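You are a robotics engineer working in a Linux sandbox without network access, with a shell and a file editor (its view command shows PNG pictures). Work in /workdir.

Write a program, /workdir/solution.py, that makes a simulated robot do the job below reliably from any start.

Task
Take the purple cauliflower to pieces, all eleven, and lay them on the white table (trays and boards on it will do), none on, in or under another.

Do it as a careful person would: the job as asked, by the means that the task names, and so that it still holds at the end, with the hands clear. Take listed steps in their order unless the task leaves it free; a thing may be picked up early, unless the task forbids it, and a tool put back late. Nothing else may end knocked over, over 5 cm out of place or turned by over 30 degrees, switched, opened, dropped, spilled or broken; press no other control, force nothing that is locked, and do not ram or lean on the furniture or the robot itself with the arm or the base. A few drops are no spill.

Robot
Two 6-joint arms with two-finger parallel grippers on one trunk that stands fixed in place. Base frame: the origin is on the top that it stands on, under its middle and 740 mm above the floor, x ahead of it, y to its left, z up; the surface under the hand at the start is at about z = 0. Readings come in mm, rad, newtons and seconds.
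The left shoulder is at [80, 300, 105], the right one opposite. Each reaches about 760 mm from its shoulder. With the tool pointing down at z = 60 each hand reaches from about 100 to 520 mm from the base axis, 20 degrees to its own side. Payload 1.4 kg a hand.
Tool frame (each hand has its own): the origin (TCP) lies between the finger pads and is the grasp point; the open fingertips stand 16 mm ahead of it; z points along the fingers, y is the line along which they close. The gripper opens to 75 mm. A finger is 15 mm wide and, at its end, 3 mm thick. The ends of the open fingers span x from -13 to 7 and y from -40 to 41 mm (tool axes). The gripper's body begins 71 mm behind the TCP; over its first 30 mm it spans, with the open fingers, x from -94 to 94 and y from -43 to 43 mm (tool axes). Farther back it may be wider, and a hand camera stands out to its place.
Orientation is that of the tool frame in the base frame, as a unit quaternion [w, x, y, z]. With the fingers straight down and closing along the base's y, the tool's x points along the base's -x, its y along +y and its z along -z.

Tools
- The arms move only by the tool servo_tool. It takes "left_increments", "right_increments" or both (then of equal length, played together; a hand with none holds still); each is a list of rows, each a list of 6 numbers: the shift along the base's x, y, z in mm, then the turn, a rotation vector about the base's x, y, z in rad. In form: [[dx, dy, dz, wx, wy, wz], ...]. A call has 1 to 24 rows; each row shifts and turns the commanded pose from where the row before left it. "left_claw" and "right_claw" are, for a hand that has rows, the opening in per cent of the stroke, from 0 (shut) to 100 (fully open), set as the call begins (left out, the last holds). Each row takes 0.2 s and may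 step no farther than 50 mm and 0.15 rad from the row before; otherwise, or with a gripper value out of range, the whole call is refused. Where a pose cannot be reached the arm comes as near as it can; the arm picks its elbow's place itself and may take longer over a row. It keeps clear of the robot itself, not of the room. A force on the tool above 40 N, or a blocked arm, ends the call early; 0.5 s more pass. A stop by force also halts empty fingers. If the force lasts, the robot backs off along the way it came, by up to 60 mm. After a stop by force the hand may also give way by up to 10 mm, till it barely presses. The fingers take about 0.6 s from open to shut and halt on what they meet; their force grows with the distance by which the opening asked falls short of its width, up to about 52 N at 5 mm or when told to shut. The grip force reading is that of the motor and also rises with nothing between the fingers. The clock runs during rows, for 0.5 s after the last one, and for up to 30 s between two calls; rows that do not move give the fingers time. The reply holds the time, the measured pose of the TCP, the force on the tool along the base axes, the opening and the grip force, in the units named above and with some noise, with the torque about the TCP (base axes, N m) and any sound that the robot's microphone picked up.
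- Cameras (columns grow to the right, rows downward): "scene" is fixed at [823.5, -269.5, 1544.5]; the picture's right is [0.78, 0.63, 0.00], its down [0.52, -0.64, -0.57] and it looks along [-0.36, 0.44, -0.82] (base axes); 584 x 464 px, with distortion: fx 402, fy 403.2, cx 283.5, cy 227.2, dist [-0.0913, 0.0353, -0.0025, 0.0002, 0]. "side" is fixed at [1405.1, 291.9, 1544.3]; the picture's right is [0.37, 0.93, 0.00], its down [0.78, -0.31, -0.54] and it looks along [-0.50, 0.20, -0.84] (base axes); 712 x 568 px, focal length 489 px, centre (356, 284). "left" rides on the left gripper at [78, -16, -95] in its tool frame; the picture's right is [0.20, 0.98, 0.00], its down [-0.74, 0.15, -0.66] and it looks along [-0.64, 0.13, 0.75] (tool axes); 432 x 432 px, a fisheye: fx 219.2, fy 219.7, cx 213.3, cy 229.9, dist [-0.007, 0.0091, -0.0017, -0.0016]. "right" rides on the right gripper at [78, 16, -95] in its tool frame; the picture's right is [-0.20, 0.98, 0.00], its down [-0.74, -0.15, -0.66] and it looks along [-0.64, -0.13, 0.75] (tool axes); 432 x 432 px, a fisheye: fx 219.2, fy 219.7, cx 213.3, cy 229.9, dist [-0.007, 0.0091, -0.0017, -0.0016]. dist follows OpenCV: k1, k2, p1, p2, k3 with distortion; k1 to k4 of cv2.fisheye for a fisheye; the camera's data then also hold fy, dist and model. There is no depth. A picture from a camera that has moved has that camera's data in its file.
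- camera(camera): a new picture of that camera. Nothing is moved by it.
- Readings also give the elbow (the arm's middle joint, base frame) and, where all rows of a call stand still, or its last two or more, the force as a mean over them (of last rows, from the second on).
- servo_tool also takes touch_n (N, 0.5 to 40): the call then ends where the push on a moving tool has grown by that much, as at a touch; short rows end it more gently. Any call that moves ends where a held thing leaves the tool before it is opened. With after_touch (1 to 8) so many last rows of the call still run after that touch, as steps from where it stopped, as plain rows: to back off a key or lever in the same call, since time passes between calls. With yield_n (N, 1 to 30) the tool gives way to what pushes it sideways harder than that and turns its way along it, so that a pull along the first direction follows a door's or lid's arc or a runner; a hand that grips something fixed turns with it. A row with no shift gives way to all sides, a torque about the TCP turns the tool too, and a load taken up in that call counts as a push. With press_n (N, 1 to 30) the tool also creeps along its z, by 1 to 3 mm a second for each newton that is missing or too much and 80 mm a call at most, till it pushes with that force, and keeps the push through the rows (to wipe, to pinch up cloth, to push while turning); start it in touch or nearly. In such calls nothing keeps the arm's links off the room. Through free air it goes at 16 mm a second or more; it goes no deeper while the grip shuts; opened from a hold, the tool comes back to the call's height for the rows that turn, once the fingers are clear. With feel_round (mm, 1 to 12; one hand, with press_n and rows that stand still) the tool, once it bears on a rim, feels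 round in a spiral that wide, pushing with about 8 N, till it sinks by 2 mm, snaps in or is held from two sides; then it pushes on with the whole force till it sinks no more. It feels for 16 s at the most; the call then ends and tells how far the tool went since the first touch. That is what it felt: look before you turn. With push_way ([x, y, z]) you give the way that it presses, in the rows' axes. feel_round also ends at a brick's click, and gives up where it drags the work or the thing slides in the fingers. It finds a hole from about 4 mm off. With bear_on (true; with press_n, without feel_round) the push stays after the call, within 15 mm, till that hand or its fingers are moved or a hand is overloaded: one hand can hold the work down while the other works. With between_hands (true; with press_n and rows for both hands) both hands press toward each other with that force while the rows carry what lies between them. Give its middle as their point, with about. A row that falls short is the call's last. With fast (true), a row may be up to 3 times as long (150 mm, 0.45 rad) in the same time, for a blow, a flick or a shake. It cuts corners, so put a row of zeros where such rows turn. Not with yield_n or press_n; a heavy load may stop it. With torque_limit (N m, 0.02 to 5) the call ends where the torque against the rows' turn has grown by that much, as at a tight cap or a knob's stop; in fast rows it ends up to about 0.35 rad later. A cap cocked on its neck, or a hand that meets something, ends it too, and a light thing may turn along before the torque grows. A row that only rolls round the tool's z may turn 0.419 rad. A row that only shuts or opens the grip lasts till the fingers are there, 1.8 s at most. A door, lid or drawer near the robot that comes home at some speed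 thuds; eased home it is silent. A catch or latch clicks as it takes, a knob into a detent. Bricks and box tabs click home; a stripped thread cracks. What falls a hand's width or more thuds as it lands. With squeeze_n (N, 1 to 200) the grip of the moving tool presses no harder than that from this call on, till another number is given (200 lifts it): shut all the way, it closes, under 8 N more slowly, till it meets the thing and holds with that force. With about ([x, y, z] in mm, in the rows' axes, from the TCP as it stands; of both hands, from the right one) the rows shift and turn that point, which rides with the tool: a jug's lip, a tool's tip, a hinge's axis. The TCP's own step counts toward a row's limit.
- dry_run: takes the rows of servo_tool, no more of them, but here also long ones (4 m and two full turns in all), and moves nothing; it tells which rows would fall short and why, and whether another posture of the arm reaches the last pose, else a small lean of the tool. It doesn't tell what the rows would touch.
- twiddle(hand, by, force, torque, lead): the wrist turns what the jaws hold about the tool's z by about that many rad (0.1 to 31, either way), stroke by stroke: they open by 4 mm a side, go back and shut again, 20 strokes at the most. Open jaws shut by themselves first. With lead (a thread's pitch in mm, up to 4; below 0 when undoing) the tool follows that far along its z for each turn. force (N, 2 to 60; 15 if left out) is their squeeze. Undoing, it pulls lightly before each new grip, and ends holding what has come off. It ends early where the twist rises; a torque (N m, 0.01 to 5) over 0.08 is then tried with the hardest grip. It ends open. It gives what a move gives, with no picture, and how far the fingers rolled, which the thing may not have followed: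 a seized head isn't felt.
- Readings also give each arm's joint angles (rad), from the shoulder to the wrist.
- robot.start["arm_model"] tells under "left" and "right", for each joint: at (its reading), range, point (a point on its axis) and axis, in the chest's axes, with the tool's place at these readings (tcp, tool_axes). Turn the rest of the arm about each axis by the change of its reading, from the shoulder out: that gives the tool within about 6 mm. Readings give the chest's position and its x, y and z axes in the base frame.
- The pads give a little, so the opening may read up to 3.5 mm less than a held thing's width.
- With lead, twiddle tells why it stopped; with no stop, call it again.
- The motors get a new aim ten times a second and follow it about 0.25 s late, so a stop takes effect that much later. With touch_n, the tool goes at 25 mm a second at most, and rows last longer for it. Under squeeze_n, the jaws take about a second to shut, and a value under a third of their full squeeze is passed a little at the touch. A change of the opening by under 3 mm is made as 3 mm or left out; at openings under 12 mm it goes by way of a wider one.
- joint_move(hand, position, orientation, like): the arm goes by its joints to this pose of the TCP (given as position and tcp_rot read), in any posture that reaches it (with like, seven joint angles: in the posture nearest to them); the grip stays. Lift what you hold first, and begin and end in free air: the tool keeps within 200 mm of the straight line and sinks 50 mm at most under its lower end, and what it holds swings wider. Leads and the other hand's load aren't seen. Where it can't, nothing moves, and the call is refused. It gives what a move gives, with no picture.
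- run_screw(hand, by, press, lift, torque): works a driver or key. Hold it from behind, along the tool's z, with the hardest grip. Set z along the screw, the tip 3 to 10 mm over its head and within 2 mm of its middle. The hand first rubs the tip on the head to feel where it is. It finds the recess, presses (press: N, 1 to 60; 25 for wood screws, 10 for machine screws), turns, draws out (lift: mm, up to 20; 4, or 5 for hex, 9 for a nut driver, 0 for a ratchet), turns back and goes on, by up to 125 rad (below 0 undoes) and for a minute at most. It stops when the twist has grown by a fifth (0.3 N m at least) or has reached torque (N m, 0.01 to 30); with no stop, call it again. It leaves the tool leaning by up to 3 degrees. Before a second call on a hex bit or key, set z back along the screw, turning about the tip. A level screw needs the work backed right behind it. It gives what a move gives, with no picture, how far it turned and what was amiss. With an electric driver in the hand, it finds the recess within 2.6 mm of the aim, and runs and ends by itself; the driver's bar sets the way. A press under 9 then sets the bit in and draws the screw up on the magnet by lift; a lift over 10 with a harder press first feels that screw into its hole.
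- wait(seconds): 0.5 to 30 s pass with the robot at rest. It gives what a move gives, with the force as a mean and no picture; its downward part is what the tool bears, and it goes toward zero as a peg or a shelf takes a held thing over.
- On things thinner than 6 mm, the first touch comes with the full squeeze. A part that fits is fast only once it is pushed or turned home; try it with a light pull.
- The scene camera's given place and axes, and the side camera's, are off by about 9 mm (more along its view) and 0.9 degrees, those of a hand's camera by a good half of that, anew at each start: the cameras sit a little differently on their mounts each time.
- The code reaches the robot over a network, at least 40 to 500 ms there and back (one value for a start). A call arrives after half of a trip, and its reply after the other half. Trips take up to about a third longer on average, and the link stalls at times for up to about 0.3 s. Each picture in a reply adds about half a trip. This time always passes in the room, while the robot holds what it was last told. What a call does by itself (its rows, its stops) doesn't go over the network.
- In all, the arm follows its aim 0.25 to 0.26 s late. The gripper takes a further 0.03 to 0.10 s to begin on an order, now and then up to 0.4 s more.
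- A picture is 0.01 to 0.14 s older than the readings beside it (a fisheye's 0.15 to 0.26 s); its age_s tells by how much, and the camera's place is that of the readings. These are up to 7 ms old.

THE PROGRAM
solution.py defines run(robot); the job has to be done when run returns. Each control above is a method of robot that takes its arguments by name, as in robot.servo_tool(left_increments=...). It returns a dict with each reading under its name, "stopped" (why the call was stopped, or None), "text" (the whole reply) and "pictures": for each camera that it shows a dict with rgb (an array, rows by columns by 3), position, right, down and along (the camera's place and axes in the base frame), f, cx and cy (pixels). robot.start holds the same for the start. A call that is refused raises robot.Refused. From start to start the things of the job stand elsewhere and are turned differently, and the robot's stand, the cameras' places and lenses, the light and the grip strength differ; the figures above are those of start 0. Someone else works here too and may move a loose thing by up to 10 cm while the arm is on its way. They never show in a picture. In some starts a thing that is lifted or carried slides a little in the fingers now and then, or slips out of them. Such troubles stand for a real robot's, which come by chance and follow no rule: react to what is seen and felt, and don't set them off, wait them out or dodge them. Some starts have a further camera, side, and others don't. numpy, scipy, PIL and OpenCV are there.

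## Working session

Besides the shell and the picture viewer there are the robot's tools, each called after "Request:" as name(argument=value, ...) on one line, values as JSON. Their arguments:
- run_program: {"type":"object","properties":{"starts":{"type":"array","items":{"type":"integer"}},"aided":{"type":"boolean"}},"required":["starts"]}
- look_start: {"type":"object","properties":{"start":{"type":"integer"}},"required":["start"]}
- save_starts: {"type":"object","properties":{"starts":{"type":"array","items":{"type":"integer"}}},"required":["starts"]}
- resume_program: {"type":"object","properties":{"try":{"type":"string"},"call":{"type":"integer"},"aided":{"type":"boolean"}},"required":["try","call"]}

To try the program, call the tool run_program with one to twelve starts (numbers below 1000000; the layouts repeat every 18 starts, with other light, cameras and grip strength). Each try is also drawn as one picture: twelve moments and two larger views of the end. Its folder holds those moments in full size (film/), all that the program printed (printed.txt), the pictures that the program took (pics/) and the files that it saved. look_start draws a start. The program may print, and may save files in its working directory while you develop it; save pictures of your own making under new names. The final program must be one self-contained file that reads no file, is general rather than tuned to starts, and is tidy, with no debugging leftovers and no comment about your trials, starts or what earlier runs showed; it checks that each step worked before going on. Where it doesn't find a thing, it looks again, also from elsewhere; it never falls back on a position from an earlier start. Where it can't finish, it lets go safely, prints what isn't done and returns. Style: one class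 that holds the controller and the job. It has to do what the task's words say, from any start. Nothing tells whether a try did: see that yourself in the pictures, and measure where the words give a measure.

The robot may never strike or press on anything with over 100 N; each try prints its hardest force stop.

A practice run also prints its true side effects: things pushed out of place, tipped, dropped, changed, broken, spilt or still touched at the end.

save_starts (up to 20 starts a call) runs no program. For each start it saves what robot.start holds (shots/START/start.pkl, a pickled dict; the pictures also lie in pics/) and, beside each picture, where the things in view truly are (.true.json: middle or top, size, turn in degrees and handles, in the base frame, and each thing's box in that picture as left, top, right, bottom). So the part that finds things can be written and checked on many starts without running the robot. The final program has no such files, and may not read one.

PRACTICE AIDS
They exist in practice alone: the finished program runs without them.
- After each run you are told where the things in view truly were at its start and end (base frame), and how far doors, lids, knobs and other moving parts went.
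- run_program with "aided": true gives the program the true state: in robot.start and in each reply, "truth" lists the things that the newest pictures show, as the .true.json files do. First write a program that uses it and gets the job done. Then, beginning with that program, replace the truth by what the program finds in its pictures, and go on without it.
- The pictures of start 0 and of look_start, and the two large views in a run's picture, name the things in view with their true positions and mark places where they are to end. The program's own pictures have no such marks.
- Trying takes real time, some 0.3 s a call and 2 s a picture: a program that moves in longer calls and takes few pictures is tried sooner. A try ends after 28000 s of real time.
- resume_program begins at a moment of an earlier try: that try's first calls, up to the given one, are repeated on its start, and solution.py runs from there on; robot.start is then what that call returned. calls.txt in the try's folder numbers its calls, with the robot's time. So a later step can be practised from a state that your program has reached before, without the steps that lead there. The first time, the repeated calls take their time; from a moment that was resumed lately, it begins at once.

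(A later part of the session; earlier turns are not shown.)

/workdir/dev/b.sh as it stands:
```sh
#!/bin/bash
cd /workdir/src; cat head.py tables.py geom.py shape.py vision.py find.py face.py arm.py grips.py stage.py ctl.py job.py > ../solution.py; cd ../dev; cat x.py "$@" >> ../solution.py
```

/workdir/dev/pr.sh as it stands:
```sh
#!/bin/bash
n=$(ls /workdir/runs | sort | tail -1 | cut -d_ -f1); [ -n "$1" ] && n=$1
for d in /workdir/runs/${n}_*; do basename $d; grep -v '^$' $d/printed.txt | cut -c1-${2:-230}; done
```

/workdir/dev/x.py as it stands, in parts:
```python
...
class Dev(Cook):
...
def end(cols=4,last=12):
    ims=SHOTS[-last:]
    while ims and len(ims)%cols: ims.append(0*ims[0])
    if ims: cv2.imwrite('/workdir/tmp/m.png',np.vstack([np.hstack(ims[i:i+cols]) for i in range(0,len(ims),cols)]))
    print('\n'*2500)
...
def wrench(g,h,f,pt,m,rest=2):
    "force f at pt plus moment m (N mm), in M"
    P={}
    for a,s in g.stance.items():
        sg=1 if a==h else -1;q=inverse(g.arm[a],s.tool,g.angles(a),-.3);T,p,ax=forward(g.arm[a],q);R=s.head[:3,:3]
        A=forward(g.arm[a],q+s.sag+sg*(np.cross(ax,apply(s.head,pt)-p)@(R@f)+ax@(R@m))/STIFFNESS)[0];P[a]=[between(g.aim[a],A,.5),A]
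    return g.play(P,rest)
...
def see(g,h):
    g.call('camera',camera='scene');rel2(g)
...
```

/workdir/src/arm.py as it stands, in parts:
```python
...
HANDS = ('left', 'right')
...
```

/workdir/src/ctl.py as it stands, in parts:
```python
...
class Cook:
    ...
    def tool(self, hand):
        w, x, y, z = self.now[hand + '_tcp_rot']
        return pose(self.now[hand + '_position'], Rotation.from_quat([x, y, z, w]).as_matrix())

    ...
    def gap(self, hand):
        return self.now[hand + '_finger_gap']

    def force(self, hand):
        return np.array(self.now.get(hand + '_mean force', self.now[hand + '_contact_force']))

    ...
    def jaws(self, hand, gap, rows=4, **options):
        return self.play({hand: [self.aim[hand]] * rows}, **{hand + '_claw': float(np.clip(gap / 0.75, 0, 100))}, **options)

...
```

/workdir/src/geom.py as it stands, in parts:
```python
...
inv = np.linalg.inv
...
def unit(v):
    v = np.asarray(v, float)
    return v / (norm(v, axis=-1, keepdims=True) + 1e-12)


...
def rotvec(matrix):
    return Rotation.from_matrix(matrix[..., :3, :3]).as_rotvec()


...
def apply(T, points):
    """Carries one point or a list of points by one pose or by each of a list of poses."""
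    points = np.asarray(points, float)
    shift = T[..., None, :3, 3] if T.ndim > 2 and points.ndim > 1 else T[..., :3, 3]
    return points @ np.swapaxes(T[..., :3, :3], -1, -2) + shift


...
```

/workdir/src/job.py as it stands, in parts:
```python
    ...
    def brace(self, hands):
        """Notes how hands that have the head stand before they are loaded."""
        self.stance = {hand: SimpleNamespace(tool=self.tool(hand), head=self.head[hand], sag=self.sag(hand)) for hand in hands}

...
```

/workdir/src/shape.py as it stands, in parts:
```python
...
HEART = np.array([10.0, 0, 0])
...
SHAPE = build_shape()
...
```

```bash
cd /workdir; cat >> dev/x.py <<'E'
def lever(g,h,k,name,way,loads):
    "loads: (lateral N, radius of its line, axial N)"
    g.brace(HANDS);p0=g.pops;grip=inv(g.head[h])@g.tool(h);u=SHAPE.axis[name];w=unit(np.array(way)-u*(u@way));root=HEART+35*u;n=np.cross(u,w)
    for F,r,A in loads:
        ok=wrench(g,h,F*w+A*u,root,n*F*(r-35));d=inv(g.head[h])@g.tool(h)@inv(grip);R=g.head[h][:3,:3].T
        f=-R@g.force(h);M=[R@g.now[a+'_moment']+np.cross(apply(inv(g.head[a]),g.tool(a)[:3,3])-root,R@g.force(a))/1000 for a in(h,k)]
        print((F,r,A),(apply(d,root)-root).round(),np.degrees(rotvec(d)).round(),'lat %.0f ax %.0f M %.2f %.2f'%(f@w,f@u,-M[0]@n,M[1]@n),g.gap(h),g.now[h+'_gripper_force'],g.gap(k),g.now[k+'_gripper_force'],g.pops-p0)
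        if g.pops>p0 or not ok: break
E
cat > dev/f13.py <<'E'
def run(robot):
    g=Dev(robot,'c0_preF');h,k='left','right';VERB[0]=0
    g.jaws(k,0,4,squeeze_n=200)
    lever(g,h,k,'F',-Z,[(10,70,0),(22,70,0)]+[(22,r,0) for r in(85,100,115,130,145,160,180,200)])
    see(g,h)
    end()
E
bash dev/b.sh f13.py
```

```text
(no output)
```

Request:
resume_program(try="095_start0", call=249, aided=true)

```text
start 0: the program ran to its end; ended at 399 s after 12 calls; force stops 0; side effects: cf core is still touched; floret p6 is still touched; picture: runs/107_start0/film.png
truly, at the start (base frame, mm): white table top [468.0, -45.0, 0.0], turned 0.0 degrees; purple cauliflower middle [436.0, 103.0, 31.0], turned 4.0 degrees; purple floret middle [498.0, 108.0, 30.0], turned 4.0 degrees; purple floret middle [487.0, 105.0, 55.0], turned 4.0 degrees; purple floret middle [488.0, 82.0, 33.0], turned 4.0 degrees; purple floret middle [461.0, 104.0, 71.0], turned 4.0 degrees; purple floret middle [467.0, 81.0, 56.0], turned 4.0 degrees; purple floret middle [464.0, 65.0, 32.0], turned 4.0 degrees; purple floret middle [435.0, 95.0, 67.0], turned 4.0 degrees; purple floret middle [438.0, 69.0, 38.0], turned 4.0 degrees; purple floret middle [417.0, 98.0, 55.0], turned 4.0 degrees; purple floret middle [419.0, 80.0, 35.0], turned 4.0 degrees; yellow parts board middle [458.0, 87.0, 6.0], turned -176.0 degrees
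truly, at the end (base frame, mm): white table top [468.0, -45.0, 0.0], turned 0.0 degrees; purple cauliflower middle [314.0, -5.0, 132.0], turned 139.0 degrees; purple floret middle [298.0, 7.0, 191.0], turned 139.0 degrees; purple floret middle [302.0, 254.0, 14.0], turned 66.0 degrees; purple floret middle [261.0, 135.0, 26.0], turned 134.0 degrees; purple floret middle [387.0, 297.0, 27.0], turned -97.0 degrees; purple floret middle [495.0, 131.0, 28.0], turned -117.0 degrees; purple floret middle [301.0, 37.0, 146.0], turned 139.0 degrees; purple floret middle [511.0, 262.0, 26.0], turned -98.0 degrees; purple floret middle [314.0, 29.0, 124.0], turned 139.0 degrees; purple floret middle [340.0, 0.0, 117.0], turned 139.0 degrees; purple floret middle [317.0, 13.0, 109.0], turned 139.0 degrees; yellow parts board middle [458.0, 87.0, 6.0], turned -176.0 degrees
```

```bash
cd /workdir; bash dev/pr.sh
```

```text
107_start0
(10, 70, 0) [ 2. -2. -5.] [-0. -0.  0.] lat 9 ax -1 M 0.34 0.33 32.7 23.3 36.6 41.3 0
(22, 70, 0) [  4.  -4. -12.] [ 0. -1.  1.] lat 19 ax -2 M 0.68 0.73 32.9 26.0 36.6 41.6 0
(22, 85, 0) [  4.  -4. -11.] [ 1. -1.  1.] lat 20 ax -2 M 0.87 0.82 32.9 25.3 36.6 42.0 0
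(22, 100, 0) [  3.  -4. -11.] [ 2. -1.  1.] lat 20 ax -1 M 0.95 0.82 32.9 25.5 36.8 41.9 0
(22, 115, 0) [  3.  -4. -12.] [ 3. -1.  1.] lat 20 ax -1 M 1.01 0.93 32.9 24.6 36.8 42.7 0
(22, 130, 0) [  3.  -4. -11.] [ 3. -2.  1.] lat 19 ax 1 M 0.98 0.83 32.7 24.7 36.8 43.5 0
(22, 145, 0) [  3.  -4. -11.] [ 5. -2.  1.] lat 19 ax 3 M 0.95 0.86 32.7 24.6 36.8 43.3 0
(22, 160, 0) [  3.  -4. -10.] [ 6. -2.  1.] lat 18 ax 4 M 0.94 0.86 32.7 24.0 36.8 43.3 0
(22, 180, 0) [ 3. -5. -9.] [ 7. -2.  2.] lat 18 ax 7 M 0.98 0.88 32.4 23.4 36.8 42.8 0
(22, 200, 0) [ 1. -5. -8.] [ 8. -2.  2.] lat 18 ax 8 M 0.97 0.89 32.4 23.0 36.8 43.2 0
     
```

```bash
cd /workdir; cat > dev/f13.py <<'E'
def run(robot):
    g=Dev(robot,'c0_preF');h,k='left','right';VERB[0]=0
    g.jaws(k,0,4,squeeze_n=200)
    lever(g,h,k,'F',-Z,[(F,84,F*.6) for F in(8,16,20,23,26,29,32,35,38)])
    see(g,h)
    end()
E
bash dev/b.sh f13.py
```

```text
(no output)
```

Request:
resume_program(try="095_start0", call=249, aided=true)

```text
start 0: the program ran to its end; ended at 397 s after 11 calls; force stops 0; side effects: cf core is still touched; floret p6 is still touched; picture: runs/108_start0/film.png
truly, at the start (base frame, mm): white table top [468.0, -45.0, 0.0], turned 0.0 degrees; purple cauliflower middle [436.0, 103.0, 31.0], turned 4.0 degrees; purple floret middle [498.0, 108.0, 30.0], turned 4.0 degrees; purple floret middle [487.0, 105.0, 55.0], turned 4.0 degrees; purple floret middle [488.0, 82.0, 33.0], turned 4.0 degrees; purple floret middle [461.0, 104.0, 71.0], turned 4.0 degrees; purple floret middle [467.0, 81.0, 56.0], turned 4.0 degrees; purple floret middle [464.0, 65.0, 32.0], turned 4.0 degrees; purple floret middle [435.0, 95.0, 67.0], turned 4.0 degrees; purple floret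 middle [438.0, 69.0, 38.0], turned 4.0 degrees; purple floret middle [417.0, 98.0, 55.0], turned 4.0 degrees; purple floret middle [419.0, 80.0, 35.0], turned 4.0 degrees; yellow parts board middle [458.0, 87.0, 6.0], turned -176.0 degrees
truly, at the end (base frame, mm): white table top [468.0, -45.0, 0.0], turned 0.0 degrees; purple cauliflower middle [304.0, -4.0, 129.0], turned 144.0 degrees; purple floret middle [287.0, 7.0, 187.0], turned 144.0 degrees; purple floret middle [302.0, 254.0, 14.0], turned 66.0 degrees; purple floret middle [261.0, 135.0, 26.0], turned 134.0 degrees; purple floret middle [387.0, 297.0, 27.0], turned -97.0 degrees; purple floret middle [495.0, 131.0, 28.0], turned -117.0 degrees; purple floret middle [289.0, 38.0, 142.0], turned 144.0 degrees; purple floret middle [511.0, 262.0, 26.0], turned -98.0 degrees; purple floret middle [302.0, 30.0, 120.0], turned 144.0 degrees; purple floret middle [330.0, 2.0, 113.0], turned 144.0 degrees; purple floret middle [306.0, 14.0, 105.0], turned 144.0 degrees; yellow parts board middle [458.0, 87.0, 6.0], turned -176.0 degrees
```

```bash
cd /workdir; bash dev/pr.sh
```

```text
108_start0
(8, 84, 4.8) [ 1. -2. -4.] [ 0. -0.  0.] lat 7 ax 3 M 0.40 0.42 32.7 23.1 36.6 41.3 0
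(16, 84, 9.6) [ 3. -5. -8.] [ 0. -1.  1.] lat 14 ax 7 M 0.59 0.75 32.9 25.4 36.6 42.5 0
(20, 84, 12.0) [  3.  -6. -10.] [ 1. -1.  1.] lat 18 ax 9 M 0.79 0.89 32.9 25.9 36.6 41.5 0
(23, 84, 13.799999999999999) [  4.  -6. -11.] [ 1. -1.  1.] lat 21 ax 9 M 0.84 0.93 33.1 26.1 36.6 42.7 0
(26, 84, 15.6) [  3.  -8. -14.] [ 2. -2.  1.] lat 22 ax 11 M 0.75 0.87 33.1 26.4 36.6 42.6 0
(29, 84, 17.4) [  3.  -9. -17.] [ 2. -2.  1.] lat 25 ax 13 M 0.88 1.01 33.1 26.3 36.8 43.7 0
(32, 84, 19.2) [  3. -10. -19.] [ 2. -2.  2.] lat 27 ax 14 M 0.87 1.03 33.1 26.9 37.0 44.7 0
(35, 84, 21.0) [  4. -12. -21.] [ 3. -3.  1.] lat 30 ax 17 M 0.94 1.07 33.4 27.4 37.3 44.9 0
(38, 84, 22.8) [  4. -12. -22.] [ 3. -3.  1.] lat 31 ax 16 M 0.95 1.06 33.4 27.9 37.3 45.7 0
     K[1, 0, 1]
```

```bash
cd /workdir; ls; wc -l src/* dev/x.py; cat dev/b.sh; cat dev/pr.sh; ls runs 2>/dev/null | tail -5
```

```text
dev
pics
runs
shots
solution.py
src
start0
tmp
  117 src/arm.py
  247 src/ctl.py
   66 src/face.py
   90 src/find.py
   74 src/geom.py
  100 src/grips.py
   12 src/head.py
  141 src/job.py
   94 src/shape.py
   56 src/stage.py
   99 src/tables.py
  183 src/vision.py
  243 dev/x.py
 1522 total
#!/bin/bash
cd /workdir/src; cat head.py tables.py geom.py shape.py vision.py find.py face.py arm.py grips.py stage.py ctl.py job.py > ../solution.py; cd ../dev; cat x.py "$@" >> ../solution.py
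#!/bin/bash
n=$(ls /workdir/runs | sort | tail -1 | cut -d_ -f1); [ -n "$1" ] && n=$1
for d in /workdir/runs/${n}_*; do basename $d; grep -v '^$' $d/printed.txt | cut -c1-${2:-230}; done
104_start0
105_start0
106_start0
107_start0
108_start0
```

```bash
cd /workdir; cat src/head.py src/geom.py src/shape.py; cut -c1-160 src/tables.py | head -12; cat src/arm.py
```

```text
"""Takes the purple cauliflower to pieces and lays them apart on the table."""
import functools
from types import SimpleNamespace

import cv2
import numpy as np
from scipy import ndimage
from scipy.optimize import least_squares
from scipy.spatial import ConvexHull, cKDTree
from scipy.spatial.distance import cdist
from scipy.spatial.transform import Rotation



# ---------------------------------------------------------------- geometry

X, Y, Z = np.eye(3)
inv = np.linalg.inv
norm = np.linalg.norm


def unit(v):
    v = np.asarray(v, float)
    return v / (norm(v, axis=-1, keepdims=True) + 1e-12)


def dot(a, b):
    return (a * b).sum(-1)


def rot(vector):
    return Rotation.from_rotvec(vector).as_matrix()


def rotvec(matrix):
    return Rotation.from_matrix(matrix[..., :3, :3]).as_rotvec()


def pose(position=(0, 0, 0), axes=np.eye(3)):
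    T = np.zeros(np.broadcast_shapes(np.shape(position)[:-1], np.shape(axes)[:-2]) + (4, 4))
    T[..., :3, :3], T[..., :3, 3], T[..., 3, 3] = axes, position, 1
    return T


def frame(z, y):
    """Axes with the given z, and y as near to the given one as can be."""
    z = unit(z)
    y = unit(y - z * dot(y, z)[..., None])
    return np.stack([np.cross(y, z), y, z + 0 * y], -1)


def square(axes):
    u, _, v = np.linalg.svd(np.asarray(axes, float))
    return u @ v


def apply(T, points):
    """Carries one point or a list of points by one pose or by each of a list of poses."""
    points = np.asarray(points, float)
    shift = T[..., None, :3, 3] if T.ndim > 2 and points.ndim > 1 else T[..., :3, 3]
    return points @ np.swapaxes(T[..., :3, :3], -1, -2) + shift


def about(point, turn):
    """The motion that turns round a point by a rotation vector."""
    R = rot(turn)
    return pose(point - R @ point, R)


def shifted(T, A, B):
    """A pose shifted and turned on the spot by as much as it takes from A to B."""
    return pose(T[:3, 3] + B[:3, 3] - A[:3, 3], square(B[:3, :3] @ A[:3, :3].T @ T[:3, :3]))


def between(A, B, share):
    turn = rotvec(B[:3, :3] @ A[:3, :3].T)
    return pose(A[:3, 3] + share * (B[:3, 3] - A[:3, 3]), rot(share * turn) @ A[:3, :3])


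def apart(A, B):
    """Distance and angle between two poses."""
    return norm(A[:3, 3] - B[:3, 3]), norm(rotvec(B[:3, :3] @ A[:3, :3].T))


def back(T, distance):
    return T @ pose(-distance * Z)


# ---------------------------------------------------------------- the cauliflower's shape
# Its frame: x from the stem to the tip along the edge where the two cut faces meet, z up the upright cut face, and the
# florets on the side of -y. Each floret is a cone from the heart, cut off at its root.

HEART = np.array([10.0, 0, 0])
ROOT = 35.5
CORNERS = dict(
    tip=(0, 45), AB=(31, 90), BD=(61.3, 90), DG=(95.2, 90), GI=(112.2, 90), Is=(142, 90),
    AC=(30.7, 0), CF=(63.4, 0), FH=(95.2, 0), HJ=(114.5, 0), Js=(142, 0), IJ=(141, 46.6),
    ABC=(37.5, 45), BCE=(55.5, 44.1), BDE=(65.2, 60.6), CEF=(64.9, 28.8), DEG=(85.9, 59.1), EFH=(84.5, 32.5),
    EGH=(95.1, 46.5), GHIJ=(111.6, 45.8))
OUTLINES = dict(
    A='tip AB ABC AC', B='AB BD BDE BCE ABC', C='AC CF CEF BCE ABC', D='BD DG DEG BDE', E='BCE BDE DEG EGH EFH CEF',
    F='CF FH EFH CEF', G='DG GI GHIJ EGH DEG', H='FH HJ GHIJ EGH EFH', I='GI Is IJ GHIJ', J='HJ Js IJ GHIJ')
FLORETS = ''.join(OUTLINES)
CORE = 'K'
# What each part shows on the upright cut face, as corners x, z.
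FACE = dict(
    K=[-47, 0, -45, 22, -33, 25, -22.5, 20, -15, 16, -9, 14, -14, 20, -19, 23, -14, 29, -4, 34, 6, 36, 20, 36.5, 28, 34,
       41, 21, 45, 0],
    I=[-33, 25, -33, 45, -30, 63, -27, 67, -19, 67, -16, 60, -15, 52, -10, 44, -6, 38, -4, 34, -14, 29, -19, 23, -22.5, 20],
    G=[-4, 34, -4, 39, -8, 49, -16, 60, -19, 67, -14, 78, -4, 83, 1.5, 79, 1, 68, 1, 56, 4, 43, 6, 36],
    D=[6, 36, 5, 43, 7, 58, 1, 68, 1.5, 79, 9, 83, 16, 88, 30, 82, 41, 80, 45, 72, 44.5, 62, 34, 55, 28, 38, 28, 34, 20, 36.5],
    B=[28, 34, 28, 38, 41, 51, 44.5, 62, 48, 68, 55, 70, 62, 66, 73, 49, 72, 40, 65, 34.5, 54, 34, 46, 29, 41, 21],
    A=[41, 21, 58, 25, 65, 34.5, 72, 37, 81, 32, 83, 14, 82, 7, 72, 2, 66, 4, 61, 0.5, 45, 0])
BOARD = np.array([120.0, 100.0, 12.0])  # half its length, half its width, and its thickness


def direction(polar, round_x):
    a, b = np.radians(polar), np.radians(round_x)
    return np.stack([np.cos(a), -np.sin(a) * np.cos(b), np.sin(a) * np.sin(b)], -1)


def corner(name):
    return direction(*CORNERS[name])


def convex(points):
    """A convex body by its outermost points in evenly spread directions."""
    i = np.arange(150) + 0.5
    ways = direction(np.degrees(np.arccos(1 - i / 75)), i * 137.508)
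    points = points[np.unique((points @ ways.T).argmax(0))]
    return SimpleNamespace(points=points, planes=ConvexHull(points).equations, middle=points.mean(0))


def build_shape():
    radius = np.array([[int(row[i:i + 2]) for i in range(0, len(row), 2)] for row in RADIUS.split()], float)
    shade = np.array([[-1 if c == '.' else int(c) for c in row] for row in SHADE.split()])
    rows, columns = np.indices((shade.shape[0] + 1, shade.shape[1] + 1))
    radius = ndimage.map_coordinates(radius, [rows / 2, columns / 2], order=3, mode='nearest')
    ways = direction(columns * 1.5, 90 - rows * 1.5)
    nodes = HEART + ways * radius[..., None]
    smooth = ways * ndimage.gaussian_filter(radius, 1.2)[..., None]
    normals = unit(np.cross(np.gradient(smooth, axis=1), np.gradient(smooth, axis=0)))
    normals *= np.sign((normals * ways).sum(-1, keepdims=True))
    index = rows * rows.shape[1] + columns
    quads = np.stack([index[:-1, :-1], index[:-1, 1:], index[1:, 1:], index[1:, :-1]], -1).reshape(-1, 4)
    nodes = nodes.reshape(-1, 3)
    cells, normals = nodes[quads].mean(1), unit(normals.reshape(-1, 3)[quads].mean(1))
    depth, axis, roots = [], {}, {}
    for name, outline in OUTLINES.items():
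        ring = np.array([corner(c) for c in outline.split()])
        walls = unit(np.cross(ring, np.roll(ring, 1, 0)))
        depth.append((unit(cells - HEART) @ walls.T * np.sign(walls @ ring.mean(0))).min(1))
        axis[name] = unit(np.average(unit(cells - HEART), 0, (depth[-1] > 0) * norm(cells[:, 1:], axis=1)))
        roots[name] = HEART + ring * (ROOT / (ring @ axis[name]))[:, None]
    owner = np.array(list(FLORETS))[np.argmax(depth, 0)]
    bodies = {name: convex(np.vstack([cells[(owner == name) & (np.max(depth, 0) > 0)], roots[name]]))
              for name in FLORETS}
    stem = np.vstack([-46 * X + 23 * direction(np.full(5, 90), np.linspace(0, 90, 5)), -46 * X])
    bodies[CORE] = convex(np.vstack([stem, *roots.values()]))
    purple = shade.ravel() >= 0
    return SimpleNamespace(nodes=nodes, quads=quads[purple], cells=cells[purple], normals=normals[purple],
                           shade=0.1 * shade.ravel()[purple], owner=owner[purple], axis=axis, bodies=bodies)


SHAPE = build_shape()


def distance_to(body, points):
    """How far points lie outside a convex body; below 0 inside."""
    return (points @ body.planes[:, :3].T + body.planes[:, 3]).max(-1)


def hidden_by(body, points, eye):
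    """Which points have the body between them and the eye."""
    at_point = points @ body.planes[:, :3].T + body.planes[:, 3] + 1.0
    at_eye = body.planes[:, :3] @ eye + body.planes[:, 3] + 1.0
    share = at_point / (at_point - at_eye + 1e-9)
    enter = np.where(at_point > at_eye, share, 0).max(1)
    leave = np.where(at_point > at_eye, 1, share).min(1)
    return enter < leave
# The cauliflower's dome by direction from its heart. Columns run from the tip (0 degrees) to the stem (144 degrees),
# rows from the upright cut face to the one that it lies on.
# Its radius in mm, two digits for every 3 degrees:
RADIUS = """
76717071737374767570687275788082818082807879818281818283828585858282817976737975676561595755535151
76717071747474777672707377798283828283817980838584838486868584838384838280747476716865605755535151
76717171747475777774727479808283838484827981858686868686868584838585848482757577767269656057535351
76717171757575777775737680818283848484827982858686868686858483838585848482767577777571696560585651
76717173757576777775747781818283848483827981848585868686868482818484848381767677777472706861585651
76717174767676787875747781818283848382817979838485868686868582828484848381767677767372706860545251
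76717275767676787875747780818283838383828078818486878786868482848585858281787677757372706860535251
76717276767677787876747679808183838384848278798487878786858283858586858381807677757271696761575651


# ---------------------------------------------------------------- the arms

HANDS = ('left', 'right')
JOINTS = [0, 1, 3, 4, 5, 6]
STIFFNESS = np.array([80e3, 80e3, 80e3, 10e3, 10e3, 10e3])  # N mm for each rad that a joint is off its aim
TIP = np.array([2.0, 0, 16])
FLIP = pose(axes=rot(np.pi * Z))
POLE = np.array([10.0, 0])


def elbow_room(points):
    """How far points lie inside the space over the table that is free of walls, and from the robot's pole."""
    return np.min([700 - points[..., 0], 425 - np.abs(points[..., 1]), points[..., 0] + 190,
                   norm(points[..., :2] - POLE, axis=-1) - 55], 0).min(-1)


def make_arm(model, chest):
    axes = unit(np.array(model['axis'])[JOINTS]) @ chest[:3, :3].T
    points = apply(chest, np.array(model['point'])[JOINTS])
    tool = chest @ pose(model['tcp'], square(np.array(model['tool_axes']).T))
    wrist = points[5] + axes[5] * dot(points[4] - points[5], axes[5])
    arm = SimpleNamespace(
        home=np.array(model['at'])[JOINTS], limits=np.array(model['range'])[JOINTS].T, axes=axes, points=points, tool=tool,
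        cross=np.array([np.cross(np.eye(3), axis) for axis in axes]), wrist=apply(inv(tool), wrist),
        lengths=norm(np.diff(np.vstack([points[1:4], wrist]), axis=0), axis=1))
    arm.zero = bearings(arm, tool)
    arm.signs = np.sign(np.diag(bearings(arm, forward(arm, arm.home + 0.1 * np.eye(6))[0]) - arm.zero))
    return arm


def forward(arm, angles):
    """The tool's pose, and a point and the direction of each joint's axis, for one posture or many."""
    change = (angles - arm.home)[..., None, None]
    turns = np.eye(3) + np.sin(change) * arm.cross + (1 - np.cos(change)) * (arm.cross @ arm.cross)
    R, shift, points, axes = np.eye(3), 0, np.empty(angles.shape + (3,)), np.empty(angles.shape + (3,))
    for i in range(6):
        points[..., i, :], axes[..., i, :] = R @ arm.points[i] + shift, R @ arm.axes[i]
        R = R @ turns[..., i, :, :]
        shift = points[..., i, :] - R @ arm.points[i]
    return pose(shift, R) @ arm.tool, points, axes


def bearings(arm, T):
    """The six angles that a pose of the tool asks of an ideal arm; the elbow is overstretched if it is too far."""
    wrist, z = apply(T, arm.wrist) - arm.points[0], T[..., :3, 2]
    ahead = unit(wrist * [1, 1, 0])
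    aside = np.cross(Z, ahead)
    hand = unit(z - aside * dot(z, aside)[..., None])
    upper, fore, short = arm.lengths
    shoulder = arm.points[1] - arm.points[0]
    out = dot(wrist - short * hand, ahead) - norm(shoulder[:2])
    up = wrist[..., 2] - short * hand[..., 2] - shoulder[2]
    bend = np.arccos(np.clip((out ** 2 + up ** 2 - upper ** 2 - fore ** 2) / (2 * upper * fore), -1, 1))
    lift = np.arctan2(up, out) + np.arctan2(fore * np.sin(bend), upper + fore * np.cos(bend))
    pitch = np.arctan2(dot(hand, ahead), -hand[..., 2]) - lift + bend
    hinge = np.cross(aside, hand)
    roll = np.arctan2(dot(T[..., :3, 1], hinge), dot(T[..., :3, 0], hinge))
    return np.stack([np.arctan2(ahead[..., 1], ahead[..., 0]), lift, np.where(bend > 0.45, bend, -9), pitch,
                     np.arcsin(dot(z, aside).clip(-1, 1)), roll], -1)


def posture(arm, T):
    """Rough joint angles for one pose or many, and how far inside their limits they lie."""
    angles = arm.home + arm.signs * (bearings(arm, T) - arm.zero)
    return angles, np.minimum(angles - arm.limits[0] - [0, 0, 0, 0, 0.2, 0], arm.limits[1] - [0, 0, 0, 0, 0.2, 0] - angles).min(-1)


def jacobian(T, points, axes):
    return np.vstack([np.cross(axes, T[:3, 3] - points).T, axes.T])


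def inverse(arm, goal, angles, margin=0.03):
    """Joint angles for a pose of the tool, sought from the given ones; None if there are none."""
    scale = np.repeat([1.0, 200.0], 3)
    for _ in range(40):
        T, points, axes = forward(arm, angles)
        miss = np.r_[goal[:3, 3] - T[:3, 3], rotvec(goal[:3, :3] @ T[:3, :3].T)] * scale
        if norm(miss) < 0.1:
            return angles
        J = jacobian(T, points, axes) * scale[:, None]
        step = np.linalg.solve(J.T @ J + 25 * np.eye(6), J.T @ miss)
        angles = np.clip(angles + step * min(1, 0.4 / np.abs(step).max()), arm.limits[0] + margin, arm.limits[1] - margin)
    return None


def strain(arm, angles, point, force):
    """How far the joints' aims must lie ahead for the hand to exert a force at a point (both in the base frame)."""
    _, points, axes = forward(arm, angles)
    return dot(np.cross(axes, point[..., None, :] - points), force[..., None, :]) / STIFFNESS


def finger_points(gap, spacing=12):
    """Points on the two fingers, in the tool's frame."""
    outline = []
    for z in np.r_[np.arange(16, -26, -spacing), -38, -58]:
        edges = np.interp(-z, [-16, -6, 4, 25, 38, 54], [-3, -12, -21, -40, -60, -95]), np.interp(-z, [-16, 18], [7, 11])
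        outline += [(x, z) for x in np.linspace(*edges, int((edges[1] - edges[0]) / (spacing * (1.6 - z / 30))) + 2)]
    x, z = np.array(outline).T
    thick = np.interp(-z, [-16, 8, 42, 70], [3, 5, 28, 15])
    points = np.vstack([np.c_[x, side * (1e-3 + share * thick), z] for side in (-1, 1) for share in (0, 1)])
    return points + np.sign(points * Y) * np.asarray(gap)[..., None, None] / 2


def palm_points(camera):
    """Points on the rest of a gripper, with its camera."""
    ring = np.radians(np.arange(0, 360, 45))
    points = [[(x, y, z) for x in (-90, -55, -22, 10) for y in (-50, 0, 50) for z in (-82, -65)]]
    points += [np.c_[36 * np.cos(ring) - 44.5, 36 * np.sin(ring), np.full(8, z)] for z in (-100, -135, -170, -205)]
    points.append([camera * share + (1 - share) * np.array([10, 0, -110]) for share in (0, 0.35, 0.7)])
    points.append([camera + [2 + x, y, z - 5] for x in (-14, 14) for y in (-14, 14) for z in (-14, 14)])
    return np.vstack(points)


def hand_points(gap, camera):
    return np.vstack([finger_points(gap), palm_points(camera)])
```

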